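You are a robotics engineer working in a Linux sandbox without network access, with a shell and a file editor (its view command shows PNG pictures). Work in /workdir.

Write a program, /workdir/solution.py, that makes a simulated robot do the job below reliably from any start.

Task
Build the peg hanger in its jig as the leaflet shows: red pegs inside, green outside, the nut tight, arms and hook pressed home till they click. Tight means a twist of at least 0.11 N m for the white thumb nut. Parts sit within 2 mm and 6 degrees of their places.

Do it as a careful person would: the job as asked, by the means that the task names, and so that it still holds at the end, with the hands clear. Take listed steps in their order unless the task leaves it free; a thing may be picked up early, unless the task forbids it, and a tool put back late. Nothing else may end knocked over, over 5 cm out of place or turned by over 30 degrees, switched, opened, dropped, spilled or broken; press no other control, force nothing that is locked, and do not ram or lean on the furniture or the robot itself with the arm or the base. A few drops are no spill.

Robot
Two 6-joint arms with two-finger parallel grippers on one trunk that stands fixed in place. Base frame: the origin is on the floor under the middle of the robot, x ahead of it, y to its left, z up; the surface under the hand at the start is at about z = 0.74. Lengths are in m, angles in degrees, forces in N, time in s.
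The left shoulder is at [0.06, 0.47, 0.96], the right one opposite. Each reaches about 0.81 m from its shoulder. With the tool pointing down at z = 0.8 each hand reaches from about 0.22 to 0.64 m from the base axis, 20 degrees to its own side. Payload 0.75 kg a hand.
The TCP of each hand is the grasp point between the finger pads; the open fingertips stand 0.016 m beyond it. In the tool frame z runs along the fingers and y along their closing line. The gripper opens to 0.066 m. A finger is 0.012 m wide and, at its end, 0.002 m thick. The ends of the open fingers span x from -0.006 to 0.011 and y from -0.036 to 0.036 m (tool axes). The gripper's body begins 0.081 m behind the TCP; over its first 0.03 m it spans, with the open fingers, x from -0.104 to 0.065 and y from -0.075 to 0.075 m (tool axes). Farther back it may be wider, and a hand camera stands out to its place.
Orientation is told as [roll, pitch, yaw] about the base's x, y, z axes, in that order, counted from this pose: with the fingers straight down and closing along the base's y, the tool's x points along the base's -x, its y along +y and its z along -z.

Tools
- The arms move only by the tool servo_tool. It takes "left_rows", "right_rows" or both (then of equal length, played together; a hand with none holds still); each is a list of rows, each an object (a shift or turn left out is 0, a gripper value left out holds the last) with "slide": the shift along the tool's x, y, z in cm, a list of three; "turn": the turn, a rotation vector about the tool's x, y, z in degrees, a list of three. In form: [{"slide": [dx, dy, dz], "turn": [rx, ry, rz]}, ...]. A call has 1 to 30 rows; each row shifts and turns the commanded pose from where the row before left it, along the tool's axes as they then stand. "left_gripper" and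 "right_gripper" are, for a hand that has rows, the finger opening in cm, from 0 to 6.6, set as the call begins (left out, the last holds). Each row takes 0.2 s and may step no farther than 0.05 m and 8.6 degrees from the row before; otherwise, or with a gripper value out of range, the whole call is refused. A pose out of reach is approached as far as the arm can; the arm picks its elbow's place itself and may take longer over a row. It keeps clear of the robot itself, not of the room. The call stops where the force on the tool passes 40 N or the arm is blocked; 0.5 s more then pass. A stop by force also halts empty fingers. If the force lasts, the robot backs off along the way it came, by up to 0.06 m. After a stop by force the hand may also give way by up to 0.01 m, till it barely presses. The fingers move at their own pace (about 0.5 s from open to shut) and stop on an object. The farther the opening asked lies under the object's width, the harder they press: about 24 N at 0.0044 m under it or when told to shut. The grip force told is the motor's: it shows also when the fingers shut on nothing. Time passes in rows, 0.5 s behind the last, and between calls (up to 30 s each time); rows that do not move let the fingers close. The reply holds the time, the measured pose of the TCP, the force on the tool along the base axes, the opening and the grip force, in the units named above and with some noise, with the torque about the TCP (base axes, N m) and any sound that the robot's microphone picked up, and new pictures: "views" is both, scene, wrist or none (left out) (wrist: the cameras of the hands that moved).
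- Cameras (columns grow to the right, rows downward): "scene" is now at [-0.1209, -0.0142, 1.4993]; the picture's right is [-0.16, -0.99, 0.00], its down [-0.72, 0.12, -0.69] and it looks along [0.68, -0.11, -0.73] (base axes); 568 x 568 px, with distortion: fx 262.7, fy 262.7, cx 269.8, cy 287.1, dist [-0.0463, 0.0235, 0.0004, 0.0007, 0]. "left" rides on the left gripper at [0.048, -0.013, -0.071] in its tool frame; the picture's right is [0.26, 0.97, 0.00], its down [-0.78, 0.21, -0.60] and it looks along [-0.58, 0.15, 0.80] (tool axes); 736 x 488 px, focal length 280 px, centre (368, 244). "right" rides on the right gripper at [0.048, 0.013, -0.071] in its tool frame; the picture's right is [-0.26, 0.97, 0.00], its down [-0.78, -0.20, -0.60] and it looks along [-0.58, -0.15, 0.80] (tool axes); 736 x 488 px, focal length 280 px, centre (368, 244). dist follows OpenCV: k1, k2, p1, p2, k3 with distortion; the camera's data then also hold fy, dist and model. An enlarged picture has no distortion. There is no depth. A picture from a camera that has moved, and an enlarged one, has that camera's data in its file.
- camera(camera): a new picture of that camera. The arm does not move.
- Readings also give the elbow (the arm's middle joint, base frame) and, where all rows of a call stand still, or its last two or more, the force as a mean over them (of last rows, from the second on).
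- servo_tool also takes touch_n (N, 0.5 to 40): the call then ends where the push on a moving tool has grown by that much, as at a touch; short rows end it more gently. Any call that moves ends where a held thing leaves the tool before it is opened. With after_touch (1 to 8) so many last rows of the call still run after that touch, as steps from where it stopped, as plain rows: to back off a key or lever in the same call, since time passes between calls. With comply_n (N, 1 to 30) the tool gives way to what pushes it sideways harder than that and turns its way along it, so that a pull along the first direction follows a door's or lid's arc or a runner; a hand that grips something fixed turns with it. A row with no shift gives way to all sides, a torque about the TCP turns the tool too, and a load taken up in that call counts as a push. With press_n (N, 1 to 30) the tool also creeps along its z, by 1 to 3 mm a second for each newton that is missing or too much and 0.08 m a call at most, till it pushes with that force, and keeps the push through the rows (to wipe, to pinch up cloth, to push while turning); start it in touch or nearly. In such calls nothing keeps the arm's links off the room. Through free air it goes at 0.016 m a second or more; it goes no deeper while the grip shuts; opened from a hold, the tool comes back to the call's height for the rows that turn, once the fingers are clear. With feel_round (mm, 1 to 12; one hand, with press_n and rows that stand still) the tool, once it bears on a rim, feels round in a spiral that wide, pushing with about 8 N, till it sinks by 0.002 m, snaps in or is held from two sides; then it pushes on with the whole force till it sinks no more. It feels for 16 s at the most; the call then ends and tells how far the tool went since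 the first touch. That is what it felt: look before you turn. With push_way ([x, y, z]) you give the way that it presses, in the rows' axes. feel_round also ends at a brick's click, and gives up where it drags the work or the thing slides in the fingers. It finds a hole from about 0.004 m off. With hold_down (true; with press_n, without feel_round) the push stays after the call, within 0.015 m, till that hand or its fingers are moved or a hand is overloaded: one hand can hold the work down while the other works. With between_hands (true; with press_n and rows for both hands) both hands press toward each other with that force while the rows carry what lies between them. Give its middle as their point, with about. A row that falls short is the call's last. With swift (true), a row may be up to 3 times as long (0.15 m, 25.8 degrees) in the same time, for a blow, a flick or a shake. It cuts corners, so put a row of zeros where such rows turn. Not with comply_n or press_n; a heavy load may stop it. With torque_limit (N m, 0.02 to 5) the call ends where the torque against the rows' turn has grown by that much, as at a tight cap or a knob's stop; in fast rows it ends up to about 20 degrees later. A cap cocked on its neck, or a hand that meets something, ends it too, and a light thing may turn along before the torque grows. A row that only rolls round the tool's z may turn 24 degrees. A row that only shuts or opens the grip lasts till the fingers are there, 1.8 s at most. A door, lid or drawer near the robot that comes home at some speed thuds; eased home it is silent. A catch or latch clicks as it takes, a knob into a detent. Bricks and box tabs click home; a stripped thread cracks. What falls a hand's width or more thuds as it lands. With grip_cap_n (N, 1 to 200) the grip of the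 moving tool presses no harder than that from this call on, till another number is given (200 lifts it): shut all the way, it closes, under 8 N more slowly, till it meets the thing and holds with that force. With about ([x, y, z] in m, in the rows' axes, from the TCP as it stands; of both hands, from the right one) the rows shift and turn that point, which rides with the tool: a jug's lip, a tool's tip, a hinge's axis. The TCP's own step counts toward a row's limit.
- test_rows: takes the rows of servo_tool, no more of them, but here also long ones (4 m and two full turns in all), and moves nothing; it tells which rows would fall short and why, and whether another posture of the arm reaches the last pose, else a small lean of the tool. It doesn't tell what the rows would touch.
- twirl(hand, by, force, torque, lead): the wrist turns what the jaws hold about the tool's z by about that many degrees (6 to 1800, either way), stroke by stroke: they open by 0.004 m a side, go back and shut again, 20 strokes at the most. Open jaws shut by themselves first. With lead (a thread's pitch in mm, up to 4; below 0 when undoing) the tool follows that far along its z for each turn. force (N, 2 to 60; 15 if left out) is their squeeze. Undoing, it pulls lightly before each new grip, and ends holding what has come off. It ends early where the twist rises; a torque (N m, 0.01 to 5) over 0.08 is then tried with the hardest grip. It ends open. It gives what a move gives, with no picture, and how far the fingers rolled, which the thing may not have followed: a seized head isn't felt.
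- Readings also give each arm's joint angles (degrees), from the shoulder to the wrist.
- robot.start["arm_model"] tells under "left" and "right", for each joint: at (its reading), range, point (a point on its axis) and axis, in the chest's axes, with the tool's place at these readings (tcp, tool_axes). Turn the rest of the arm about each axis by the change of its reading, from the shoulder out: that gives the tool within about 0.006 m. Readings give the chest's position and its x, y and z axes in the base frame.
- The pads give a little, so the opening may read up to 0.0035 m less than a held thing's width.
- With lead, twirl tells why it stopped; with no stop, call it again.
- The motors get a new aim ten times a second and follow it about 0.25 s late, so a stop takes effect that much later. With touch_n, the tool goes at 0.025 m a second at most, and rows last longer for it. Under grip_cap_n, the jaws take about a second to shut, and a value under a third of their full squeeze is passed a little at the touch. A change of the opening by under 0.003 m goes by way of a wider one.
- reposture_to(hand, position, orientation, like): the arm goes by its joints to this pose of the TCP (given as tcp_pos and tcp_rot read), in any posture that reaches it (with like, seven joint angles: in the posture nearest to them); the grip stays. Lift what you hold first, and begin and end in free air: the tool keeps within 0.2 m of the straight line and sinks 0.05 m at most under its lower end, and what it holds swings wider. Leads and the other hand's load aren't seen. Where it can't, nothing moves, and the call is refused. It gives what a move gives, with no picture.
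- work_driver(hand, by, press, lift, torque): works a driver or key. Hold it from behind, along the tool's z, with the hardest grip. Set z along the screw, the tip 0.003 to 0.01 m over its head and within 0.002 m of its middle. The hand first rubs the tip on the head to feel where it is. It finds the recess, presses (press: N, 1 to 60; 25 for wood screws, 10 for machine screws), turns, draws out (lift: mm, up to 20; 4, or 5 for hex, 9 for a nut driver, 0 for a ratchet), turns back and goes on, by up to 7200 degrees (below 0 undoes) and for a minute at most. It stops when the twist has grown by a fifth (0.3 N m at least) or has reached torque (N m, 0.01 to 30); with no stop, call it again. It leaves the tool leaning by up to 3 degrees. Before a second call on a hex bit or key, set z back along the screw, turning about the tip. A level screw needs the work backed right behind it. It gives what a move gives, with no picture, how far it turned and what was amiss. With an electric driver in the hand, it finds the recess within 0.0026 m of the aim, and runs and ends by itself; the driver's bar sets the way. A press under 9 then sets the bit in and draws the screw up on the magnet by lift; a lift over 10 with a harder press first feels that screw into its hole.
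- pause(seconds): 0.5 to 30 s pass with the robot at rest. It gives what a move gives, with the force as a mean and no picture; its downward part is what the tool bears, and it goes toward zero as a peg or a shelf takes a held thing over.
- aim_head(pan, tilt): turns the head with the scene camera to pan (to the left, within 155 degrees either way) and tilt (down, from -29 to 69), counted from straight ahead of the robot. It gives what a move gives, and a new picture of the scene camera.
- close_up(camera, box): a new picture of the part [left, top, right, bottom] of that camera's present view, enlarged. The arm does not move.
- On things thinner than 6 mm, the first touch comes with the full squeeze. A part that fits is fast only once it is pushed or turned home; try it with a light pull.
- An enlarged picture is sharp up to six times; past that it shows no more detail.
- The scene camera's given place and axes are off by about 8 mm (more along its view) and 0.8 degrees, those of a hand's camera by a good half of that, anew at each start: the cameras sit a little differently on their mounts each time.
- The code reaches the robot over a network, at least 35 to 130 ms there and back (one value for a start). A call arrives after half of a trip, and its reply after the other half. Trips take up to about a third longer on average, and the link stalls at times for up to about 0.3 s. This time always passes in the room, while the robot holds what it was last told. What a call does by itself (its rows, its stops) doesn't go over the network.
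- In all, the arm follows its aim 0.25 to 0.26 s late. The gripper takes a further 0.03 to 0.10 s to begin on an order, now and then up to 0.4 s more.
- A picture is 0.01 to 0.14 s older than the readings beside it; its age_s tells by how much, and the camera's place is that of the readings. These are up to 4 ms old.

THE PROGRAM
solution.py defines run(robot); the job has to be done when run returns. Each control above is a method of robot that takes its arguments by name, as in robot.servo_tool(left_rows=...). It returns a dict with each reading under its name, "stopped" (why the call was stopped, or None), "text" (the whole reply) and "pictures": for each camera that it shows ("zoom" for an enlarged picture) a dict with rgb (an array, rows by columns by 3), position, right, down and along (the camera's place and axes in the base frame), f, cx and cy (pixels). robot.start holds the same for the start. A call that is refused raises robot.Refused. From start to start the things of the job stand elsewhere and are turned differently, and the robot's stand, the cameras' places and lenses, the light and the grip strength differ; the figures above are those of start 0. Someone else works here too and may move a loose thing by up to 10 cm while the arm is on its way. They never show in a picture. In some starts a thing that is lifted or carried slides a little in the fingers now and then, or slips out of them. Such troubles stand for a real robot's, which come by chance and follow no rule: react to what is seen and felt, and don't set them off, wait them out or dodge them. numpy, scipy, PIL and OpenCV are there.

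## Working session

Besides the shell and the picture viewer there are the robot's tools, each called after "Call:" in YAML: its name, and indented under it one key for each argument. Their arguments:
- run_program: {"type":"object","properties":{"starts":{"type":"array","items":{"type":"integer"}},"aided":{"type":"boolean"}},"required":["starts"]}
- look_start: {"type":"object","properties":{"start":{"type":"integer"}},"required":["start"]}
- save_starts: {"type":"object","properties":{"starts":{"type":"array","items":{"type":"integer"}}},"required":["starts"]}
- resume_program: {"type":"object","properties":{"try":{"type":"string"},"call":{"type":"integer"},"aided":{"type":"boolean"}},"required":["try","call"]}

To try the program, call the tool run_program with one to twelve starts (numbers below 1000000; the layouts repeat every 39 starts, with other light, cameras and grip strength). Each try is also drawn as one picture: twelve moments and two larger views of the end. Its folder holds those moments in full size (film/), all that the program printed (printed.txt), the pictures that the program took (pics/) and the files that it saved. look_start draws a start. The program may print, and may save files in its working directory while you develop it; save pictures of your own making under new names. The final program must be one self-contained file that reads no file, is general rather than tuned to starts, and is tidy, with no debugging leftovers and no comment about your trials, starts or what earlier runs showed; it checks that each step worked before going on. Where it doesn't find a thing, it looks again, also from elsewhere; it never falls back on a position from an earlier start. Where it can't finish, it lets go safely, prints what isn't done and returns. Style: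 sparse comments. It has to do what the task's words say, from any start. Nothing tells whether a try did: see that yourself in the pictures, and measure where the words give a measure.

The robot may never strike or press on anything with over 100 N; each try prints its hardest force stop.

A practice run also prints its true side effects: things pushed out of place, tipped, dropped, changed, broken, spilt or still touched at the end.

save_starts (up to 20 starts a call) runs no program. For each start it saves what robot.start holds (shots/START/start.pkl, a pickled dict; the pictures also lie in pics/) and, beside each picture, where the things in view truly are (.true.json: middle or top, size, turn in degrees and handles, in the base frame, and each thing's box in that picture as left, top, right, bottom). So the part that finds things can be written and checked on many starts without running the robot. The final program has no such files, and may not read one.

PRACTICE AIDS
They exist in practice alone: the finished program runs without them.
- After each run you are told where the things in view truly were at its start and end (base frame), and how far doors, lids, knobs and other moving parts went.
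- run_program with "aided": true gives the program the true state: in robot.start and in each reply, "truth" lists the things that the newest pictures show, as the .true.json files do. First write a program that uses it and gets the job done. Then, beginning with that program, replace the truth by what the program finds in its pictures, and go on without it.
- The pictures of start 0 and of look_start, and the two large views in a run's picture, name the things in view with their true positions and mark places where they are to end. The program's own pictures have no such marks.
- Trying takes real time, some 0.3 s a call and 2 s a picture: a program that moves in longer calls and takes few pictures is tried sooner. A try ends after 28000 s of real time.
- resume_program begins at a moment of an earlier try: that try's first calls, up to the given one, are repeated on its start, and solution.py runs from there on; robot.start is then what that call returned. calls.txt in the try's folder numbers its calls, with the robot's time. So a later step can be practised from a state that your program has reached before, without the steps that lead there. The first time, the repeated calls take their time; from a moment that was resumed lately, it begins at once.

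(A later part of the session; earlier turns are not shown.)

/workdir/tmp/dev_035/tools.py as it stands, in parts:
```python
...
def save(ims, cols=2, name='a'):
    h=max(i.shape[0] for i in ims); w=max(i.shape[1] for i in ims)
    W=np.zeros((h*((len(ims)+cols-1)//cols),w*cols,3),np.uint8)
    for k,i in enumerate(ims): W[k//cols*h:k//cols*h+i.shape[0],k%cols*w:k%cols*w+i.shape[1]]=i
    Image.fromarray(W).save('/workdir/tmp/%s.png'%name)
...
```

Call:
run_program:
  starts: [20,21,22,23,24,25,26,27,28,29,30,31]

```text
start 20: the program ran to its end; ended at 1478 s after 864 calls; force stops 0; side effects: none; picture: runs/036_start20/film.png
truly, at the start (base frame, m): white hanger arm middle [0.622, 0.238, 0.759], turned -1.0 degrees; red hanging peg middle [0.518, -0.384, 0.792], turned -89.0 degrees; green hanging peg middle [0.598, -0.382, 0.792], turned -89.0 degrees; white hanger arm middle [0.621, 0.178, 0.759], turned -1.0 degrees; red hanging peg middle [0.519, -0.434, 0.792], turned -89.0 degrees; green hanging peg middle [0.599, -0.432, 0.792], turned -89.0 degrees; white hanger arm middle [0.62, 0.118, 0.759], turned -1.0 degrees; red hanging peg middle [0.52, -0.484, 0.792], turned -89.0 degrees; green hanging peg middle [0.6, -0.482, 0.792], turned -89.0 degrees; white hanger arm middle [0.62, 0.058, 0.759], turned -1.0 degrees; red hanging peg middle [0.522, -0.534, 0.792], turned -89.0 degrees; green hanging peg middle [0.602, -0.532, 0.792], turned -89.0 degrees; purple cover disc middle [0.503, 0.229, 0.754], turned 89.0 degrees; white thumb nut middle [0.502, 0.149, 0.755], turned 89.0 degrees; purple swivel hook middle [0.501, 0.069, 0.795], turned -91.0 degrees; peg board middle [0.57, -0.458, 0.777], turned -89.0 degrees
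truly, at the end (base frame, m): white hanger arm middle [0.629, -0.153, 0.83], turned -2.0 degrees; red hanging peg middle [0.626, -0.152, 0.817], turned -92.0 degrees; green hanging peg middle [0.678, -0.154, 0.817], turned -92.0 degrees; white hanger arm middle [0.557, -0.076, 0.83], turned 88.0 degrees; red hanging peg middle [0.557, -0.079, 0.817], turned -92.0 degrees; green hanging peg middle [0.558, -0.027, 0.817], turned -92.0 degrees; white hanger arm middle [0.553, -0.225, 0.83], turned -92.0 degrees; red hanging peg middle [0.553, -0.222, 0.817], turned 88.0 degrees; green hanging peg middle [0.551, -0.275, 0.817], turned 89.0 degrees; white hanger arm middle [0.48, -0.148, 0.83], turned 178.0 degrees; red hanging peg middle [0.483, -0.148, 0.817], turned -91.0 degrees; green hanging peg middle [0.43, -0.146, 0.817], turned 90.0 degrees; purple cover disc middle [0.556, -0.15, 0.845], turned -13.0 degrees; white thumb nut middle [0.555, -0.151, 0.857], turned 27.0 degrees; purple swivel hook middle [0.555, -0.151, 0.913], turned -92.0 degrees; dish cloth middle [0.316, 0.494, 0.74], its own corners [[0.189, 0.624, 0.741], [0.184, 0.375, 0.741], [0.437, 0.368, 0.741], [0.441, 0.617, 0.741]], 100% lying open
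The peg hanger is built.

start 21: the program ran to its end; ended at 1444 s after 852 calls; force stops 0; side effects: none; picture: runs/036_start21/film.png
truly, at the start (base frame, m): white hanger arm middle [0.618, 0.255, 0.759], turned 0.0 degrees; red hanging peg middle [0.525, -0.38, 0.792], turned -90.0 degrees; green hanging peg middle [0.605, -0.38, 0.792], turned -90.0 degrees; white hanger arm middle [0.618, 0.195, 0.759], turned 0.0 degrees; red hanging peg middle [0.525, -0.43, 0.792], turned -90.0 degrees; green hanging peg middle [0.605, -0.43, 0.792], turned -90.0 degrees; white hanger arm middle [0.618, 0.135, 0.759], turned 0.0 degrees; red hanging peg middle [0.525, -0.48, 0.792], turned -90.0 degrees; green hanging peg middle [0.605, -0.48, 0.792], turned -90.0 degrees; white hanger arm middle [0.618, 0.075, 0.759], turned 0.0 degrees; red hanging peg middle [0.525, -0.53, 0.792], turned -90.0 degrees; green hanging peg middle [0.605, -0.53, 0.792], turned -90.0 degrees; purple cover disc middle [0.499, 0.245, 0.754], turned 90.0 degrees; white thumb nut middle [0.499, 0.165, 0.755], turned 90.0 degrees; purple swivel hook middle [0.499, 0.085, 0.795], turned -90.0 degrees; peg board middle [0.575, -0.455, 0.777], turned -90.0 degrees
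truly, at the end (base frame, m): white hanger arm middle [0.628, -0.151, 0.83], turned 0.0 degrees; red hanging peg middle [0.626, -0.152, 0.817], turned 89.0 degrees; green hanging peg middle [0.678, -0.152, 0.817], turned -90.0 degrees; white hanger arm middle [0.555, -0.076, 0.83], turned 89.0 degrees; red hanging peg middle [0.555, -0.079, 0.817], turned -90.0 degrees; green hanging peg middle [0.555, -0.027, 0.817], turned -90.0 degrees; white hanger arm middle [0.553, -0.225, 0.83], turned -90.0 degrees; red hanging peg middle [0.553, -0.223, 0.817], turned -91.0 degrees; green hanging peg middle [0.553, -0.275, 0.817], turned -90.0 degrees; white hanger arm middle [0.479, -0.15, 0.83], turned 179.0 degrees; red hanging peg middle [0.482, -0.15, 0.817], turned -90.0 degrees; green hanging peg middle [0.43, -0.15, 0.817], turned -91.0 degrees; purple cover disc middle [0.553, -0.151, 0.845], turned 160.0 degrees; white thumb nut middle [0.554, -0.151, 0.857], turned 149.0 degrees; purple swivel hook middle [0.554, -0.151, 0.913], turned -91.0 degrees; dish cloth middle [0.316, 0.494, 0.74], its own corners [[0.189, 0.624, 0.741], [0.184, 0.375, 0.741], [0.437, 0.368, 0.741], [0.441, 0.617, 0.741]], 100% lying open
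The peg hanger is built.

start 22: the program ran to its end; ended at 1558 s after 946 calls; force stops 0; side effects: none; picture: runs/036_start22/film.png
truly, at the start (base frame, m): white hanger arm middle [0.623, 0.266, 0.759], turned -1.0 degrees; red hanging peg middle [0.51, -0.371, 0.792], turned -87.0 degrees; green hanging peg middle [0.59, -0.368, 0.792], turned -87.0 degrees; white hanger arm middle [0.622, 0.206, 0.759], turned -1.0 degrees; red hanging peg middle [0.512, -0.421, 0.792], turned -87.0 degrees; green hanging peg middle [0.592, -0.418, 0.792], turned -87.0 degrees; white hanger arm middle [0.621, 0.146, 0.759], turned -1.0 degrees; red hanging peg middle [0.514, -0.471, 0.792], turned -87.0 degrees; green hanging peg middle [0.594, -0.468, 0.792], turned -87.0 degrees; white hanger arm middle [0.62, 0.086, 0.759], turned -1.0 degrees; red hanging peg middle [0.517, -0.521, 0.792], turned -87.0 degrees; green hanging peg middle [0.596, -0.518, 0.792], turned -87.0 degrees; purple cover disc middle [0.504, 0.258, 0.754], turned 89.0 degrees; white thumb nut middle [0.503, 0.178, 0.755], turned 89.0 degrees; purple swivel hook middle [0.502, 0.098, 0.795], turned -91.0 degrees; peg board middle [0.563, -0.444, 0.777], turned -87.0 degrees
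truly, at the end (base frame, m): white hanger arm middle [0.629, -0.151, 0.83], turned -1.0 degrees; red hanging peg middle [0.626, -0.152, 0.817], turned -92.0 degrees; green hanging peg middle [0.678, -0.152, 0.817], turned -90.0 degrees; white hanger arm middle [0.556, -0.075, 0.83], turned 89.0 degrees; red hanging peg middle [0.556, -0.078, 0.817], turned 90.0 degrees; green hanging peg middle [0.556, -0.026, 0.817], turned -91.0 degrees; white hanger arm middle [0.553, -0.224, 0.83], turned -91.0 degrees; red hanging peg middle [0.553, -0.222, 0.817], turned 90.0 degrees; green hanging peg middle [0.553, -0.274, 0.817], turned 89.0 degrees; white hanger arm middle [0.48, -0.149, 0.83], turned 179.0 degrees; red hanging peg middle [0.482, -0.149, 0.817], turned 90.0 degrees; green hanging peg middle [0.43, -0.148, 0.817], turned 89.0 degrees; purple cover disc middle [0.554, -0.15, 0.845], turned -129.0 degrees; white thumb nut middle [0.554, -0.15, 0.857], turned 169.0 degrees; purple swivel hook middle [0.554, -0.15, 0.913], turned -91.0 degrees; dish cloth middle [0.316, 0.494, 0.74], its own corners [[0.189, 0.624, 0.741], [0.184, 0.375, 0.741], [0.437, 0.368, 0.741], [0.441, 0.617, 0.741]], 100% lying open
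Trying again: the arm has slid in the fingers.
Trying again: the arm has slid in the fingers.
The peg hanger is built.

start 23: the program ran to its end; ended at 1493 s after 894 calls; force stops 0; side effects: none; picture: runs/036_start23/film.png
truly, at the start (base frame, m): white hanger arm middle [0.621, 0.246, 0.759], turned -1.0 degrees; red hanging peg middle [0.511, -0.384, 0.792], turned -83.0 degrees; green hanging peg middle [0.591, -0.375, 0.792], turned -83.0 degrees; white hanger arm middle [0.62, 0.186, 0.759], turned -1.0 degrees; red hanging peg middle [0.517, -0.434, 0.792], turned -83.0 degrees; green hanging peg middle [0.596, -0.425, 0.792], turned -83.0 degrees; white hanger arm middle [0.619, 0.126, 0.759], turned -1.0 degrees; red hanging peg middle [0.523, -0.484, 0.792], turned -83.0 degrees; green hanging peg middle [0.602, -0.474, 0.792], turned -83.0 degrees; white hanger arm middle [0.619, 0.066, 0.759], turned -1.0 degrees; red hanging peg middle [0.528, -0.533, 0.792], turned -83.0 degrees; green hanging peg middle [0.608, -0.524, 0.792], turned -83.0 degrees; purple cover disc middle [0.502, 0.237, 0.754], turned 89.0 degrees; white thumb nut middle [0.501, 0.157, 0.755], turned 89.0 degrees; purple swivel hook middle [0.5, 0.077, 0.795], turned -91.0 degrees; peg board middle [0.569, -0.453, 0.777], turned -83.0 degrees
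truly, at the end (base frame, m): white hanger arm middle [0.625, -0.151, 0.83], turned 1.0 degrees; red hanging peg middle [0.623, -0.152, 0.817], turned -88.0 degrees; green hanging peg middle [0.675, -0.151, 0.817], turned -89.0 degrees; white hanger arm middle [0.551, -0.078, 0.83], turned 90.0 degrees; red hanging peg middle [0.551, -0.081, 0.817], turned -91.0 degrees; green hanging peg middle [0.55, -0.029, 0.817], turned -90.0 degrees; white hanger arm middle [0.476, -0.154, 0.83], turned -179.0 degrees; red hanging peg middle [0.552, -0.224, 0.817], turned 91.0 degrees; green hanging peg middle [0.553, -0.276, 0.817], turned -89.0 degrees; white hanger arm middle [0.552, -0.227, 0.83], turned -89.0 degrees; red hanging peg middle [0.479, -0.154, 0.817], turned -90.0 degrees; green hanging peg middle [0.427, -0.154, 0.817], turned -90.0 degrees; purple cover disc middle [0.551, -0.153, 0.845], turned 108.0 degrees; white thumb nut middle [0.551, -0.153, 0.857], turned 18.0 degrees; purple swivel hook middle [0.551, -0.153, 0.913], turned -89.0 degrees; dish cloth middle [0.316, 0.494, 0.74], its own corners [[0.189, 0.624, 0.741], [0.184, 0.375, 0.741], [0.437, 0.368, 0.741], [0.441, 0.617, 0.741]], 100% lying open
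The peg hanger is built.

start 24: the program ran to its end; ended at 1469 s after 916 calls; force stops 0; side effects: none; picture: runs/036_start24/film.png
truly, at the start (base frame, m): white hanger arm middle [0.622, 0.269, 0.759], turned -3.0 degrees; red hanging peg middle [0.525, -0.38, 0.792], turned -90.0 degrees; green hanging peg middle [0.605, -0.38, 0.792], turned -90.0 degrees; white hanger arm middle [0.619, 0.21, 0.759], turned -3.0 degrees; red hanging peg middle [0.525, -0.43, 0.792], turned -90.0 degrees; green hanging peg middle [0.605, -0.43, 0.792], turned -90.0 degrees; white hanger arm middle [0.616, 0.15, 0.759], turned -3.0 degrees; red hanging peg middle [0.525, -0.48, 0.792], turned -90.0 degrees; green hanging peg middle [0.605, -0.48, 0.792], turned -90.0 degrees; white hanger arm middle [0.612, 0.09, 0.759], turned -3.0 degrees; red hanging peg middle [0.525, -0.53, 0.792], turned -90.0 degrees; green hanging peg middle [0.605, -0.53, 0.792], turned -90.0 degrees; purple cover disc middle [0.503, 0.266, 0.754], turned 87.0 degrees; white thumb nut middle [0.499, 0.186, 0.755], turned 87.0 degrees; purple swivel hook middle [0.495, 0.106, 0.795], turned -93.0 degrees; peg board middle [0.575, -0.455, 0.777], turned -90.0 degrees
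truly, at the end (base frame, m): white hanger arm middle [0.627, -0.153, 0.83], turned -1.0 degrees; red hanging peg middle [0.625, -0.153, 0.817], turned -92.0 degrees; green hanging peg middle [0.676, -0.153, 0.817], turned -90.0 degrees; white hanger arm middle [0.554, -0.077, 0.83], turned 89.0 degrees; red hanging peg middle [0.554, -0.08, 0.817], turned -91.0 degrees; green hanging peg middle [0.555, -0.028, 0.817], turned -92.0 degrees; white hanger arm middle [0.551, -0.226, 0.83], turned -91.0 degrees; red hanging peg middle [0.551, -0.224, 0.817], turned 88.0 degrees; green hanging peg middle [0.55, -0.275, 0.817], turned 90.0 degrees; white hanger arm middle [0.478, -0.15, 0.83], turned 179.0 degrees; red hanging peg middle [0.481, -0.15, 0.817], turned 90.0 degrees; green hanging peg middle [0.429, -0.148, 0.817], turned 87.0 degrees; purple cover disc middle [0.553, -0.152, 0.845], turned -169.0 degrees; white thumb nut middle [0.553, -0.151, 0.857], turned 135.0 degrees; purple swivel hook middle [0.553, -0.152, 0.913], turned -91.0 degrees; dish cloth middle [0.316, 0.494, 0.74], its own corners [[0.189, 0.624, 0.741], [0.184, 0.375, 0.741], [0.437, 0.368, 0.741], [0.441, 0.617, 0.741]], 100% lying open
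Trying again: the red peg is not seated.
The peg hanger is built.

start 25: the program ran to its end; ended at 1414 s after 827 calls; force stops 0; side effects: none; picture: runs/036_start25/film.png
truly, at the start (base frame, m): white hanger arm middle [0.614, 0.245, 0.759], turned 0.0 degrees; red hanging peg middle [0.515, -0.369, 0.792], turned -85.0 degrees; green hanging peg middle [0.595, -0.363, 0.792], turned -85.0 degrees; white hanger arm middle [0.614, 0.185, 0.759], turned 0.0 degrees; red hanging peg middle [0.519, -0.419, 0.792], turned -85.0 degrees; green hanging peg middle [0.599, -0.412, 0.792], turned -85.0 degrees; white hanger arm middle [0.614, 0.125, 0.759], turned 0.0 degrees; red hanging peg middle [0.524, -0.469, 0.792], turned -85.0 degrees; green hanging peg middle [0.603, -0.462, 0.792], turned -85.0 degrees; white hanger arm middle [0.614, 0.065, 0.759], turned 0.0 degrees; red hanging peg middle [0.528, -0.519, 0.792], turned -85.0 degrees; green hanging peg middle [0.608, -0.512, 0.792], turned -85.0 degrees; purple cover disc middle [0.495, 0.235, 0.754], turned 90.0 degrees; white thumb nut middle [0.495, 0.155, 0.755], turned 90.0 degrees; purple swivel hook middle [0.495, 0.075, 0.795], turned -90.0 degrees; peg board middle [0.571, -0.44, 0.777], turned -85.0 degrees
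truly, at the end (base frame, m): white hanger arm middle [0.627, -0.154, 0.83], turned -2.0 degrees; red hanging peg middle [0.624, -0.153, 0.817], turned -91.0 degrees; green hanging peg middle [0.677, -0.155, 0.817], turned -91.0 degrees; white hanger arm middle [0.555, -0.077, 0.83], turned 88.0 degrees; red hanging peg middle [0.555, -0.08, 0.817], turned 87.0 degrees; green hanging peg middle [0.557, -0.028, 0.817], turned -92.0 degrees; white hanger arm middle [0.55, -0.226, 0.83], turned -92.0 degrees; red hanging peg middle [0.55, -0.224, 0.817], turned -91.0 degrees; green hanging peg middle [0.549, -0.276, 0.817], turned -91.0 degrees; white hanger arm middle [0.478, -0.149, 0.83], turned 178.0 degrees; red hanging peg middle [0.481, -0.149, 0.817], turned -90.0 degrees; green hanging peg middle [0.429, -0.147, 0.817], turned -92.0 degrees; purple cover disc middle [0.552, -0.152, 0.845], turned 137.0 degrees; white thumb nut middle [0.552, -0.152, 0.857], turned 91.0 degrees; purple swivel hook middle [0.552, -0.152, 0.913], turned -92.0 degrees; dish cloth middle [0.316, 0.494, 0.74], its own corners [[0.189, 0.624, 0.741], [0.184, 0.375, 0.741], [0.437, 0.368, 0.741], [0.441, 0.617, 0.741]], 100% lying open
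The peg hanger is built.

start 26: the program ran to its end; ended at 1555 s after 941 calls; force stops 0; side effects: none; picture: runs/036_start26/film.png
truly, at the start (base frame, m): white hanger arm middle [0.618, 0.271, 0.759], turned -1.0 degrees; red hanging peg middle [0.52, -0.378, 0.792], turned -88.0 degrees; green hanging peg middle [0.6, -0.375, 0.792], turned -88.0 degrees; white hanger arm middle [0.618, 0.211, 0.759], turned -1.0 degrees; red hanging peg middle [0.522, -0.428, 0.792], turned -88.0 degrees; green hanging peg middle [0.602, -0.425, 0.792], turned -88.0 degrees; white hanger arm middle [0.617, 0.151, 0.759], turned -1.0 degrees; red hanging peg middle [0.524, -0.478, 0.792], turned -88.0 degrees; green hanging peg middle [0.604, -0.475, 0.792], turned -88.0 degrees; white hanger arm middle [0.616, 0.091, 0.759], turned -1.0 degrees; red hanging peg middle [0.526, -0.528, 0.792], turned -88.0 degrees; green hanging peg middle [0.606, -0.525, 0.792], turned -88.0 degrees; purple cover disc middle [0.5, 0.262, 0.754], turned 89.0 degrees; white thumb nut middle [0.499, 0.182, 0.755], turned 89.0 degrees; purple swivel hook middle [0.498, 0.102, 0.795], turned -91.0 degrees; peg board middle [0.573, -0.451, 0.777], turned -88.0 degrees
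truly, at the end (base frame, m): white hanger arm middle [0.629, -0.153, 0.83], turned -1.0 degrees; red hanging peg middle [0.626, -0.153, 0.817], turned -91.0 degrees; green hanging peg middle [0.678, -0.154, 0.817], turned -91.0 degrees; white hanger arm middle [0.556, -0.076, 0.83], turned 88.0 degrees; red hanging peg middle [0.556, -0.079, 0.817], turned -93.0 degrees; green hanging peg middle [0.558, -0.028, 0.817], turned -92.0 degrees; white hanger arm middle [0.552, -0.225, 0.83], turned -92.0 degrees; red hanging peg middle [0.552, -0.223, 0.817], turned 90.0 degrees; green hanging peg middle [0.55, -0.275, 0.817], turned 89.0 degrees; white hanger arm middle [0.48, -0.148, 0.83], turned 178.0 degrees; red hanging peg middle [0.483, -0.148, 0.817], turned -94.0 degrees; green hanging peg middle [0.431, -0.146, 0.817], turned 88.0 degrees; purple cover disc middle [0.555, -0.151, 0.845], turned -31.0 degrees; white thumb nut middle [0.554, -0.151, 0.857], turned -30.0 degrees; purple swivel hook middle [0.554, -0.151, 0.913], turned -92.0 degrees; dish cloth middle [0.316, 0.494, 0.74], its own corners [[0.189, 0.624, 0.741], [0.184, 0.375, 0.741], [0.437, 0.368, 0.741], [0.441, 0.617, 0.741]], 100% lying open
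Trying again: the red peg is not seated.
Trying again: the red peg is not seated.
Trying again: the green peg is not seated.
The peg hanger is built.

start 27: the program ran to its end; ended at 1382 s after 839 calls; force stops 0; side effects: none; picture: runs/036_start27/film.png
truly, at the start (base frame, m): white hanger arm middle [0.614, 0.269, 0.759], turned 1.0 degrees; red hanging peg middle [0.521, -0.37, 0.792], turned -92.0 degrees; green hanging peg middle [0.601, -0.373, 0.792], turned -92.0 degrees; white hanger arm middle [0.615, 0.209, 0.759], turned 1.0 degrees; red hanging peg middle [0.52, -0.42, 0.792], turned -92.0 degrees; green hanging peg middle [0.6, -0.423, 0.792], turned -92.0 degrees; white hanger arm middle [0.617, 0.149, 0.759], turned 1.0 degrees; red hanging peg middle [0.518, -0.47, 0.792], turned -92.0 degrees; green hanging peg middle [0.598, -0.473, 0.792], turned -92.0 degrees; white hanger arm middle [0.618, 0.089, 0.759], turned 1.0 degrees; red hanging peg middle [0.516, -0.52, 0.792], turned -92.0 degrees; green hanging peg middle [0.596, -0.523, 0.792], turned -92.0 degrees; purple cover disc middle [0.496, 0.256, 0.754], turned 91.0 degrees; white thumb nut middle [0.498, 0.176, 0.755], turned 91.0 degrees; purple swivel hook middle [0.499, 0.096, 0.795], turned -89.0 degrees; purple hanger hub middle [0.555, -0.15, 0.84], turned -90.0 degrees
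truly, at the end (base frame, m): white hanger arm middle [0.629, -0.15, 0.83], turned 0.0 degrees; red hanging peg middle [0.627, -0.15, 0.817], turned 90.0 degrees; green hanging peg middle [0.678, -0.15, 0.817], turned -89.0 degrees; white hanger arm middle [0.555, -0.076, 0.83], turned 90.0 degrees; red hanging peg middle [0.555, -0.078, 0.817], turned -91.0 degrees; green hanging peg middle [0.555, -0.026, 0.817], turned -90.0 degrees; white hanger arm middle [0.555, -0.225, 0.83], turned -90.0 degrees; red hanging peg middle [0.555, -0.223, 0.817], turned -90.0 degrees; green hanging peg middle [0.555, -0.274, 0.817], turned -90.0 degrees; white hanger arm middle [0.48, -0.15, 0.83], turned 180.0 degrees; red hanging peg middle [0.483, -0.15, 0.817], turned -94.0 degrees; green hanging peg middle [0.431, -0.15, 0.817], turned 90.0 degrees; purple cover disc middle [0.555, -0.151, 0.845], turned -166.0 degrees; white thumb nut middle [0.555, -0.15, 0.857], turned 150.0 degrees; purple swivel hook middle [0.555, -0.15, 0.913], turned -91.0 degrees; dish cloth middle [0.316, 0.494, 0.74], its own corners [[0.188, 0.624, 0.741], [0.184, 0.375, 0.741], [0.437, 0.368, 0.741], [0.441, 0.618, 0.741]], 100% lying open
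The peg hanger is built.

start 28: the program ran to its end; ended at 1446 s after 913 calls; force stops 0; side effects: none; picture: runs/036_start28/film.png
truly, at the start (base frame, m): white hanger arm middle [0.612, 0.267, 0.759], turned 3.0 degrees; red hanging peg middle [0.51, -0.387, 0.792], turned -88.0 degrees; green hanging peg middle [0.59, -0.384, 0.792], turned -88.0 degrees; white hanger arm middle [0.616, 0.207, 0.759], turned 3.0 degrees; red hanging peg middle [0.511, -0.437, 0.792], turned -88.0 degrees; green hanging peg middle [0.591, -0.434, 0.792], turned -88.0 degrees; white hanger arm middle [0.619, 0.148, 0.759], turned 3.0 degrees; red hanging peg middle [0.513, -0.486, 0.792], turned -88.0 degrees; green hanging peg middle [0.593, -0.484, 0.792], turned -88.0 degrees; white hanger arm middle [0.622, 0.088, 0.759], turned 3.0 degrees; red hanging peg middle [0.514, -0.536, 0.792], turned -88.0 degrees; green hanging peg middle [0.594, -0.534, 0.792], turned -88.0 degrees; purple cover disc middle [0.495, 0.251, 0.754], turned 93.0 degrees; white thumb nut middle [0.499, 0.171, 0.755], turned 93.0 degrees; purple swivel hook middle [0.503, 0.091, 0.795], turned -87.0 degrees; arm board middle [0.579, 0.175, 0.75], turned -87.0 degrees
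truly, at the end (base frame, m): white hanger arm middle [0.629, -0.151, 0.83], turned 0.0 degrees; red hanging peg middle [0.626, -0.151, 0.817], turned -91.0 degrees; green hanging peg middle [0.678, -0.151, 0.817], turned -90.0 degrees; white hanger arm middle [0.555, -0.076, 0.83], turned 89.0 degrees; red hanging peg middle [0.555, -0.079, 0.817], turned -88.0 degrees; green hanging peg middle [0.555, -0.027, 0.817], turned -91.0 degrees; white hanger arm middle [0.554, -0.225, 0.83], turned -90.0 degrees; red hanging peg middle [0.554, -0.223, 0.817], turned 89.0 degrees; green hanging peg middle [0.554, -0.275, 0.817], turned -90.0 degrees; white hanger arm middle [0.48, -0.15, 0.83], turned 179.0 degrees; red hanging peg middle [0.483, -0.15, 0.817], turned 90.0 degrees; green hanging peg middle [0.43, -0.15, 0.817], turned 90.0 degrees; purple cover disc middle [0.553, -0.151, 0.845], turned -70.0 degrees; white thumb nut middle [0.554, -0.151, 0.857], turned -93.0 degrees; purple swivel hook middle [0.554, -0.151, 0.913], turned -90.0 degrees; dish cloth middle [0.316, 0.494, 0.74], its own corners [[0.189, 0.624, 0.741], [0.184, 0.375, 0.741], [0.437, 0.368, 0.741], [0.441, 0.617, 0.741]], 100% lying open
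Trying again: the cover disc sticks.
The peg hanger is built.

start 29: the program ran to its end; ended at 1400 s after 843 calls; force stops 0; side effects: none; picture: runs/036_start29/film.png
truly, at the start (base frame, m): white hanger arm middle [0.612, 0.261, 0.759], turned 2.0 degrees; red hanging peg middle [0.512, -0.378, 0.792], turned -92.0 degrees; green hanging peg middle [0.592, -0.381, 0.792], turned -92.0 degrees; white hanger arm middle [0.614, 0.201, 0.759], turned 2.0 degrees; red hanging peg middle [0.511, -0.428, 0.792], turned -92.0 degrees; green hanging peg middle [0.591, -0.431, 0.792], turned -92.0 degrees; white hanger arm middle [0.615, 0.141, 0.759], turned 2.0 degrees; red hanging peg middle [0.509, -0.478, 0.792], turned -92.0 degrees; green hanging peg middle [0.589, -0.481, 0.792], turned -92.0 degrees; white hanger arm middle [0.617, 0.081, 0.759], turned 2.0 degrees; red hanging peg middle [0.507, -0.528, 0.792], turned -92.0 degrees; green hanging peg middle [0.587, -0.531, 0.792], turned -92.0 degrees; purple cover disc middle [0.494, 0.248, 0.754], turned 92.0 degrees; white thumb nut middle [0.496, 0.168, 0.755], turned 92.0 degrees; purple swivel hook middle [0.498, 0.088, 0.795], turned -88.0 degrees; peg board middle [0.56, -0.455, 0.777], turned -92.0 degrees
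truly, at the end (base frame, m): white hanger arm middle [0.631, -0.15, 0.83], turned 0.0 degrees; red hanging peg middle [0.629, -0.149, 0.817], turned -90.0 degrees; green hanging peg middle [0.681, -0.15, 0.817], turned -90.0 degrees; white hanger arm middle [0.557, -0.075, 0.83], turned 90.0 degrees; red hanging peg middle [0.557, -0.078, 0.817], turned 89.0 degrees; green hanging peg middle [0.557, -0.026, 0.817], turned -89.0 degrees; white hanger arm middle [0.556, -0.224, 0.83], turned -90.0 degrees; red hanging peg middle [0.556, -0.221, 0.817], turned 90.0 degrees; green hanging peg middle [0.556, -0.273, 0.817], turned 91.0 degrees; white hanger arm middle [0.482, -0.149, 0.83], turned 179.0 degrees; red hanging peg middle [0.485, -0.149, 0.817], turned -91.0 degrees; green hanging peg middle [0.433, -0.147, 0.817], turned 89.0 degrees; purple cover disc middle [0.557, -0.15, 0.845], turned -58.0 degrees; white thumb nut middle [0.557, -0.15, 0.857], turned -20.0 degrees; purple swivel hook middle [0.557, -0.15, 0.913], turned -91.0 degrees; dish cloth middle [0.316, 0.494, 0.74], its own corners [[0.188, 0.624, 0.741], [0.184, 0.375, 0.741], [0.437, 0.368, 0.741], [0.441, 0.618, 0.741]], 100% lying open
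The peg hanger is built.

start 30: the program ran to its end; ended at 1456 s after 909 calls; force stops 0; side effects: none; picture: runs/036_start30/film.png
truly, at the start (base frame, m): white hanger arm middle [0.609, 0.259, 0.759], turned 4.0 degrees; red hanging peg middle [0.508, -0.379, 0.792], turned -83.0 degrees; green hanging peg middle [0.587, -0.37, 0.792], turned -83.0 degrees; white hanger arm middle [0.614, 0.2, 0.759], turned 4.0 degrees; red hanging peg middle [0.514, -0.429, 0.792], turned -83.0 degrees; green hanging peg middle [0.593, -0.419, 0.792], turned -83.0 degrees; white hanger arm middle [0.618, 0.14, 0.759], turned 4.0 degrees; red hanging peg middle [0.52, -0.478, 0.792], turned -83.0 degrees; green hanging peg middle [0.599, -0.469, 0.792], turned -83.0 degrees; white hanger arm middle [0.623, 0.08, 0.759], turned 4.0 degrees; red hanging peg middle [0.526, -0.528, 0.792], turned -83.0 degrees; green hanging peg middle [0.605, -0.519, 0.792], turned -83.0 degrees; purple cover disc middle [0.492, 0.241, 0.754], turned 94.0 degrees; white thumb nut middle [0.498, 0.161, 0.755], turned 94.0 degrees; purple swivel hook middle [0.504, 0.081, 0.795], turned -86.0 degrees; peg board middle [0.566, -0.448, 0.777], turned -83.0 degrees
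truly, at the end (base frame, m): white hanger arm middle [0.625, -0.155, 0.83], turned -1.0 degrees; red hanging peg middle [0.622, -0.155, 0.817], turned -93.0 degrees; green hanging peg middle [0.675, -0.156, 0.817], turned -92.0 degrees; white hanger arm middle [0.553, -0.079, 0.83], turned 88.0 degrees; red hanging peg middle [0.553, -0.081, 0.817], turned 87.0 degrees; green hanging peg middle [0.554, -0.029, 0.817], turned -91.0 degrees; white hanger arm middle [0.548, -0.228, 0.83], turned -93.0 degrees; red hanging peg middle [0.548, -0.225, 0.817], turned -92.0 degrees; green hanging peg middle [0.545, -0.277, 0.817], turned 87.0 degrees; white hanger arm middle [0.476, -0.15, 0.83], turned 178.0 degrees; red hanging peg middle [0.479, -0.151, 0.817], turned -92.0 degrees; green hanging peg middle [0.427, -0.149, 0.817], turned 87.0 degrees; purple cover disc middle [0.551, -0.154, 0.845], turned 145.0 degrees; white thumb nut middle [0.551, -0.153, 0.857], turned -32.0 degrees; purple swivel hook middle [0.551, -0.153, 0.913], turned -92.0 degrees; dish cloth middle [0.316, 0.494, 0.74], its own corners [[0.188, 0.624, 0.741], [0.184, 0.375, 0.741], [0.437, 0.368, 0.741], [0.441, 0.618, 0.741]], 100% lying open
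Trying again: the green peg is not seated.
The peg hanger is built.

start 31: the program ran to its end; ended at 1395 s after 827 calls; force stops 0; side effects: none; picture: runs/036_start31/film.png
truly, at the start (base frame, m): white hanger arm middle [0.622, 0.252, 0.759], turned -2.0 degrees; red hanging peg middle [0.535, -0.37, 0.792], turned -97.0 degrees; green hanging peg middle [0.614, -0.381, 0.792], turned -97.0 degrees; white hanger arm middle [0.62, 0.192, 0.759], turned -2.0 degrees; red hanging peg middle [0.529, -0.42, 0.792], turned -97.0 degrees; green hanging peg middle [0.608, -0.43, 0.792], turned -97.0 degrees; white hanger arm middle [0.619, 0.132, 0.759], turned -2.0 degrees; red hanging peg middle [0.522, -0.469, 0.792], turned -97.0 degrees; green hanging peg middle [0.601, -0.48, 0.792], turned -97.0 degrees; white hanger arm middle [0.617, 0.072, 0.759], turned -2.0 degrees; red hanging peg middle [0.516, -0.519, 0.792], turned -97.0 degrees; green hanging peg middle [0.595, -0.529, 0.792], turned -97.0 degrees; purple cover disc middle [0.504, 0.246, 0.754], turned 88.0 degrees; white thumb nut middle [0.501, 0.166, 0.755], turned 88.0 degrees; purple swivel hook middle [0.498, 0.086, 0.795], turned -92.0 degrees; purple hanger hub middle [0.555, -0.15, 0.84], turned -90.0 degrees
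truly, at the end (base frame, m): white hanger arm middle [0.629, -0.151, 0.83], turned 0.0 degrees; red hanging peg middle [0.627, -0.15, 0.817], turned -89.0 degrees; green hanging peg middle [0.678, -0.15, 0.817], turned -88.0 degrees; white hanger arm middle [0.555, -0.076, 0.83], turned 90.0 degrees; red hanging peg middle [0.555, -0.079, 0.817], turned -90.0 degrees; green hanging peg middle [0.555, -0.027, 0.817], turned -91.0 degrees; white hanger arm middle [0.555, -0.225, 0.83], turned -90.0 degrees; red hanging peg middle [0.556, -0.223, 0.817], turned 90.0 degrees; green hanging peg middle [0.555, -0.275, 0.817], turned 89.0 degrees; white hanger arm middle [0.48, -0.15, 0.83], turned 179.0 degrees; red hanging peg middle [0.483, -0.151, 0.817], turned -90.0 degrees; green hanging peg middle [0.431, -0.15, 0.817], turned 89.0 degrees; purple cover disc middle [0.555, -0.151, 0.845], turned -19.0 degrees; white thumb nut middle [0.555, -0.151, 0.857], turned 58.0 degrees; purple swivel hook middle [0.555, -0.151, 0.913], turned -90.0 degrees; dish cloth middle [0.316, 0.494, 0.74], its own corners [[0.189, 0.624, 0.741], [0.184, 0.375, 0.741], [0.437, 0.368, 0.741], [0.441, 0.617, 0.741]], 100% lying open
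The peg hanger is built.
```

```bash
cd /workdir; ls runs/036_start23/film | head -20; python3 - <<'EOF'
import glob,os
from PIL import Image, ImageDraw
W=Image.new('RGB',(4*368,3*368))
for k,s in enumerate(range(20,32)):
    F=sorted(glob.glob('/workdir/runs/036_start%d/pics/*.png'%s),key=lambda f:int(os.path.basename(f).split('_')[0]))
    im=Image.open(F[-1]).convert('RGB'); im.thumbnail((368,368)); ImageDraw.Draw(im).text((4,4),'%d %s'%(s,os.path.basename(F[-1])),fill=(255,255,0)); W.paste(im,(k%4*368,k//4*368))
W.save('/workdir/tmp/a.png')
EOF
```

```text
00_0s.png
01_45s.png
02_93s.png
03_158s.png
04_249s.png
05_349s.png
06_543s.png
07_706s.png
08_882s.png
09_1093s.png
10_1276s.png
11_1493s.png
```

View /workdir/tmp/a.png

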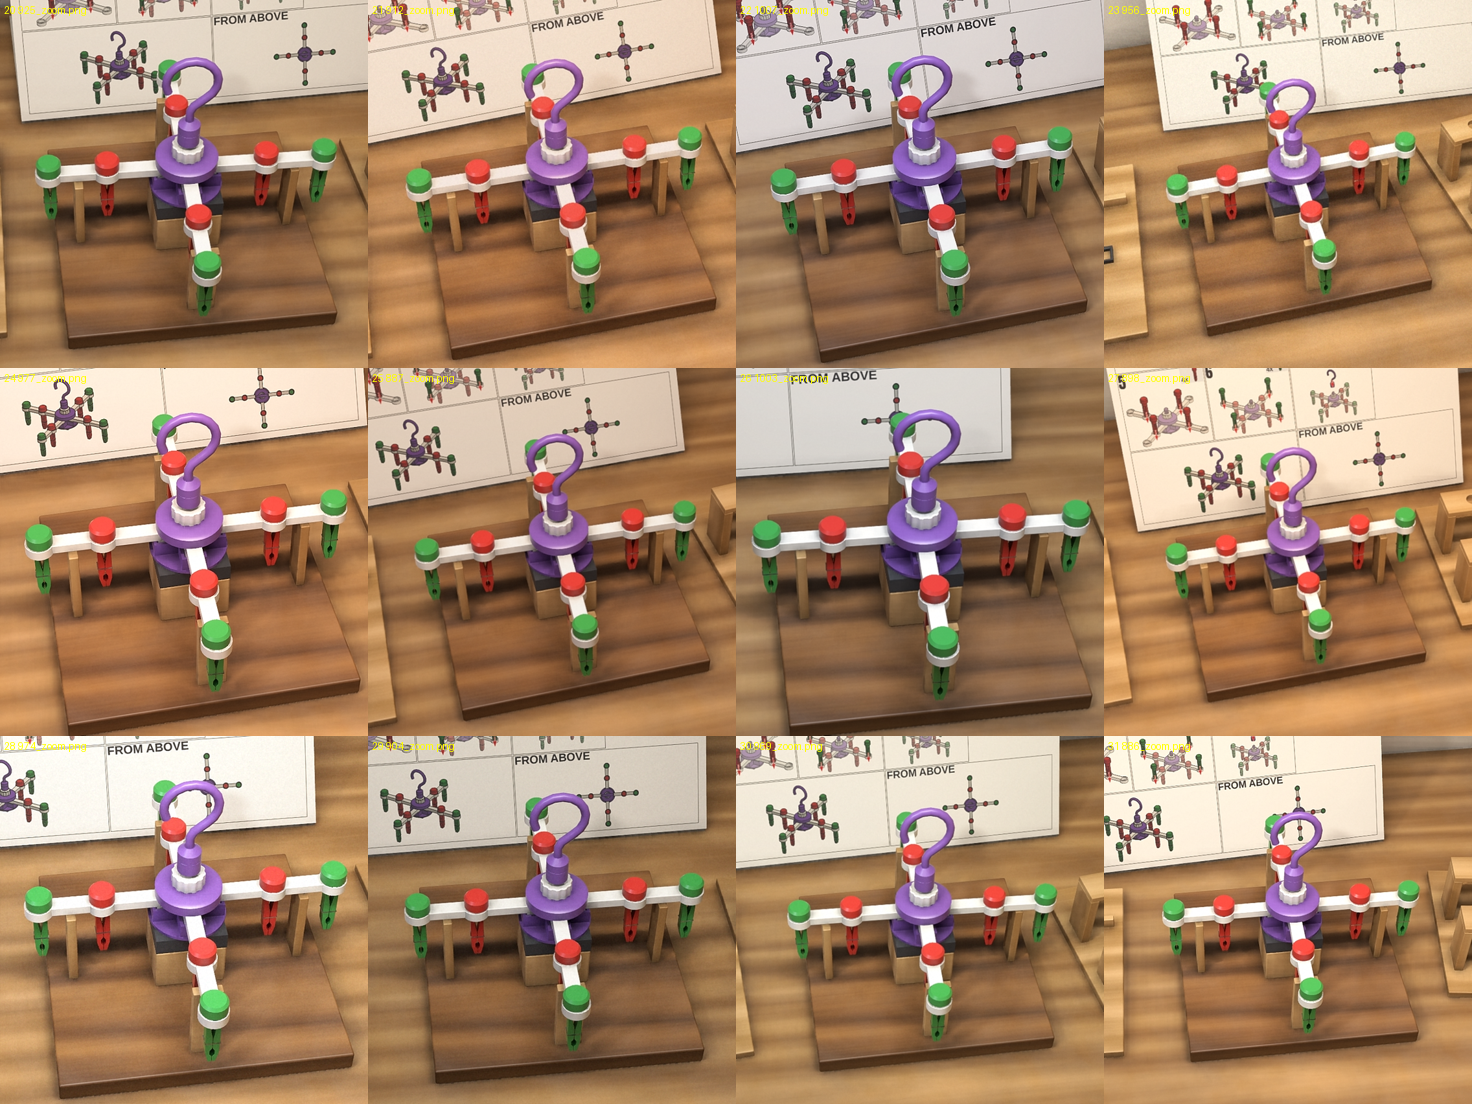

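```bash
cd /workdir && cmp solution.py tmp/final_a.py && echo same && wc -l solution.py && ls runs | tail -15 && ls runs/036_start23 && cat runs/036_start23/printed.txt | head -60 && ls runs/036_start23/film && ls runs/036_start23/pics | wc -l
```

```text
same
1902 solution.py
035_start172
035_start175
035_start248
036_start20
036_start21
036_start22
036_start23
036_start24
036_start25
036_start26
036_start27
036_start28
036_start29
036_start30
036_start31
calls.txt
film
film.png
pics
printed.txt
solution.py
The peg hanger is built.
00_0s.png
01_45s.png
02_93s.png
03_158s.png
04_249s.png
05_349s.png
06_543s.png
07_706s.png
08_882s.png
09_1093s.png
10_1276s.png
11_1493s.png
662
```

```bash
cd /workdir && sed -n 1,140p solution.py
```

```text
"""Builds the peg hanger in its jig: arms, cover disc, thumb nut, red pegs, green pegs, hook.

Models of the parts are fitted to the edges in each picture, which corrects the arms' readings as well as the parts'
poses. One hand fits a part while the other hand's camera watches.
"""
from collections import namedtuple
from contextlib import suppress
from functools import lru_cache
from itertools import product

import cv2
import numpy as np
from scipy.linalg import block_diag
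from scipy.spatial import ConvexHull
from scipy.spatial.transform import Rotation

MM = 0.001
DEG = np.pi / 180
X, Y, Z = np.eye(3)


# ---------------------------------------------------------------- poses

def pose(place=(0, 0, 0), turn=None):
    T = np.eye(4)
    T[:3, 3] = place
    if turn is not None:
        T[:3, :3] = turn
    return T


def rot(vector):
    return cv2.Rodrigues(np.asarray(vector, float))[0]


def rotvec(R):
    return Rotation.from_matrix(R[:3, :3]).as_rotvec()


def inv(T):
    return pose(-T[:3, :3].T @ T[:3, 3], T[:3, :3].T)


def carry(T, points):
    return np.asarray(points) @ T[:3, :3].T + T[:3, 3]


def nudge(T, step):
    """T shifted, and turned about its own origin, along its parent's axes."""
    return pose(T[:3, 3] + step[:3], rot(step[3:]) @ T[:3, :3])


def gap(A, B):
    """The step that nudges B onto A."""
    return np.r_[A[:3, 3] - B[:3, 3], rotvec(A[:3, :3] @ B[:3, :3].T)]


def norm(v):
    return np.linalg.norm(v, axis=-1)


def unit(v):
    return v / (norm(v)[..., None] + 1e-12)


def wrap(angle, period=2 * np.pi):
    return (angle + period / 2) % period - period / 2


def heading(v):
    return np.arctan2(v[1], v[0])


def flat(place, yaw=0.0):
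    return pose(place, rot(Z * yaw))


def raised(T, height):
    return pose(Z * height) @ T


def between(a, b):
    """The shortest turn that takes direction a to direction b."""
    axis = np.cross(a, b)
    if norm(axis) < 1e-6:
        axis = 1e-9 * np.cross(a, np.eye(3)[abs(a).argmin()])
    return rot(axis / norm(axis) * np.arctan2(norm(axis), a @ b))


def slant(a, b=Z):
    return np.arccos(np.clip(a @ b, -1, 1))


def lever(p):
    """Maps a step about the point p to the same step about the origin."""
    return np.block([[np.eye(3), np.cross(np.eye(3), p)], [np.zeros((3, 3)), np.eye(3)]])


def spread(shift, turn):
    """The covariance of a step, from its deviations in mm and degrees."""
    return np.diag(np.r_[np.ones(3) * shift * MM, np.ones(3) * turn * DEG] ** 2)


def rolling(axis, turn):
    """The covariance of a turn about one axis."""
    return block_diag(np.zeros((3, 3)), np.outer(axis, axis) * (turn * DEG) ** 2)


# ---------------------------------------------------------------- meshes (sizes in mm)

def loft(loops, closed=False):
    """A solid through loops of equal length: capped, or joined into a ring."""
    loops = np.asarray(loops, float)
    m, n = loops.shape[:2]
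    faces = []
    for i in range(m if closed else m - 1):
        a, b = i * n, (i + 1) % m * n
        for j in range(n):
            k = (j + 1) % n
            faces += [(a + j, a + k, b + k), (a + j, b + k, b + j)]
    if not closed:
        last = (m - 1) * n
        for j in range(1, n - 1):
            faces += [(0, j + 1, j), (last, last + j, last + j + 1)]
    points, faces = loops.reshape(-1, 3), np.array(faces)
    if np.linalg.det(points[faces]).sum() < 0:
        faces = faces[:, ::-1]
    return points, faces


def lathe(profile, at=(0, 0), closed=False, n=24):
    a = (np.arange(n) + 0.5) * 2 * np.pi / n
    scale = 2 ** 0.5 if n == 4 else 2 / (1 + np.cos(np.pi / n))
    return loft([np.c_[at[0] + scale * r * np.cos(a), at[1] + scale * r * np.sin(a), np.full(n, z)]
                 for r, z in profile], closed)


def stack(*layers):
    """A solid through rectangles (x0, x1, y0, y1, z)."""
    return loft([[(x0, y0, z), (x1, y0, z), (x1, y1, z), (x0, y1, z)] for x0, x1, y0, y1, z in layers])
```

```bash
cd /workdir && grep -n "^def \|^class \|^    def " solution.py | sed -n 60,260p
```

```text
512:    def __init__(self):
515:    def add(self, frame, cov):
520:    def sway(self, frame):
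527:    def relative(self, frame, viewer):
533:    def correct(self, step):
537:    def learn(self, G, information, pull, noise):
545:class Frame:
546:    def __init__(self, belief, parent, local, cov):
551:    def world(self):
555:    def place(self):
558:    def basis(self):
562:    def correct(self, step):
565:    def doubt(self, cov, keep=1.0):
570:    def put(self, parent, local, cov):
575:class Body(Frame):
576:    def __init__(self, name, mesh, colour, parent, local, cov):
581:    def middle(self):
585:    def points(self):
589:    def base(self):
594:class Joints(Frame):
597:    def __init__(self, belief, model, chest):
613:    def forward(self, q):
623:    def guess(self, T):
641:    def within_reach(self, T, spare):
646:    def inverse(self, T):
653:    def basis(self):
656:    def correct(self, step):
661:class Sighting:
664:    def __init__(self, pic, camera, body, bodies, riders=(), slack=None):
684:    def outline(self, step):
692:    def solve(self, cov, rough):
725:def seen(fit):
729:def track(pic, camera, body, bodies, riders=(), slacks=()):
753:class Trouble(Exception):
757:class Mishap(Exception):
761:def tool_turn(roll, pitch, yaw):
765:def rows_between(A, B, pace):
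773:def gripper_points(width):
779:class Hand:
782:    def __init__(self, name, start, belief, call):
793:    def read(self, reply):
798:    def sense(self, reading):
807:    def emptied(self):
810:    def sag(self, q):
814:    def angles(self, T):
818:    def strain(self, T):
828:    def toil(self, T, height):
831:    def send(self, aims, grip=None, pace=0.04, rest=0, **options):
851:    def move(self, *poses, free=True, **options):
866:    def miss(self, goal, point):
870:    def trim(self, step, point):
878:    def settle(self, goal, point=np.zeros(3), across=1.0, up=1.5, turn=2.0, tries=7):
889:    def torques(self, force):
893:    def push(self, goal, force):
898:    def grip(self, width, rest=2, **options):
910:class Part(Body):
911:    def __init__(self, name, kind, colour, holder, place, yaw=0):
918:    def upright(self):
922:    def rest(self):
926:def grasps(mesh, pinch, W):
945:def backed(T, distance):
954:def cheapest(options, none=Carry()):
958:class Bench:
961:    def __init__(self, robot):
970:    def call(self, name, **arguments):
981:    def other(self, hand):
984:    def eye(self, hand):
987:    def snap(self, hand, points=None, margin=0.0):
1009:    def visible(self, hand):
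1012:    def slacks(self, body):
1020:    def look(self, hand, bodies, points=None, holder=None):
1031:    def room_for(self, points, solids):
1041:    def obstacles(self, *but):
1044:    def hover(self, part, W):
1048:    def crowding(self, T, width, solids, way=Z):
1058:    def best_carry(self, part, start, lift, goals, drop, pinch=None, careful=True):
1087:    def free_spots(self, part, rest, middle=0.0):
1097:    def best_relay(self, part, onward, middle=0.0):
1115:    def best_goal(self, hand, goals, drop):
1126:    def passes(self, part, goals, drop):
1160:    def best_pass(self, part, start, passes, careful=True):
1171:    def travel(self, hand, goal, grip=None):
1192:    def park(self, *hands):
1198:    def make_way(self, hand, point):
1203:    def view(self, hand, point, distance=0.33, lean=0, swing=0):
1211:    def nearest(self, point):
1214:    def calibrate(self, hand):
1234:    def outlooks(self, *points):
1248:    def strays(self, pic, camera, colour, width):
1255:    def sweep(self, pic, camera, dots, tries):
1268:    def locate(self, holder, parts, hand, tiles):
1278:    def spot(self, part, pic, hand):
1323:class Seat:
1326:    def __init__(self, base, place, yaw, entry, period=360):
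1331:    def world(self):
1335:    def goals(self):
1338:    def height(self, part):
1341:    def offset(self, part):
1344:    def has(self, part):
1349:    def tool(self, hand, height):
1354:class Job(Bench):
1355:    def __init__(self, robot):
1371:    def seat_for(self, part, exact=True):
1384:    def forget(self, *bodies):
1387:    def riders(self, holder):
1391:    def confirm(self, hand, holder):
1395:    def orient(self, hand, yaw):
1406:    def discover(self, holder):
1422:    def survey(self):
1440:    def review(self):
1450:    def approach(self, point, lean=0):
1456:    def vouch(self, part):
1466:    def find(self, part):
1487:    def hunt(self, part, point):
1510:    def seize(self, part, hand, hold, pinch, away):
1533:    def pick(self, part, way):
1541:    def regard(self, hand):
1546:    def hand_over(self, part, way):
1564:    def lay(self, hand, goal):
1579:    def release(self, hand, parent, local, cov, rise):
1586:    def set_down(self, hand):
1598:    def onward(self, part, seat):
1605:    def suits(self, hand, seat, limit):
1613:    def fetch(self, part, seat):
1641:    def withdraw(self):
1658:    def observe(self, part, seat, hand):
1670:    def poised(self, hand, seat, height):
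1676:    def enter(self, hand, seat):
1700:    def sink(self, hand, seat, tip):
1713:    def click(self, hand, seat):
1724:    def lower(self, hand, seat, stop):
1735:    def seated(self, part, seat, hand):
1743:    def fit(self, part, attempt):
1761:    def spindle(self, hand, roll):
1774:    def take_nut(self, hand, squeeze):
1787:    def clamp(self, hand, idle):
1798:    def tighten(self, nut, _):
1829:    def set_aside(self, part, _):
1841:    def persist(self, step, part):
1851:    def inspect(self):
1865:    def prepare(self):
1869:    def build(self):
1882:    def let_go(self):
1894:def run(robot):
```

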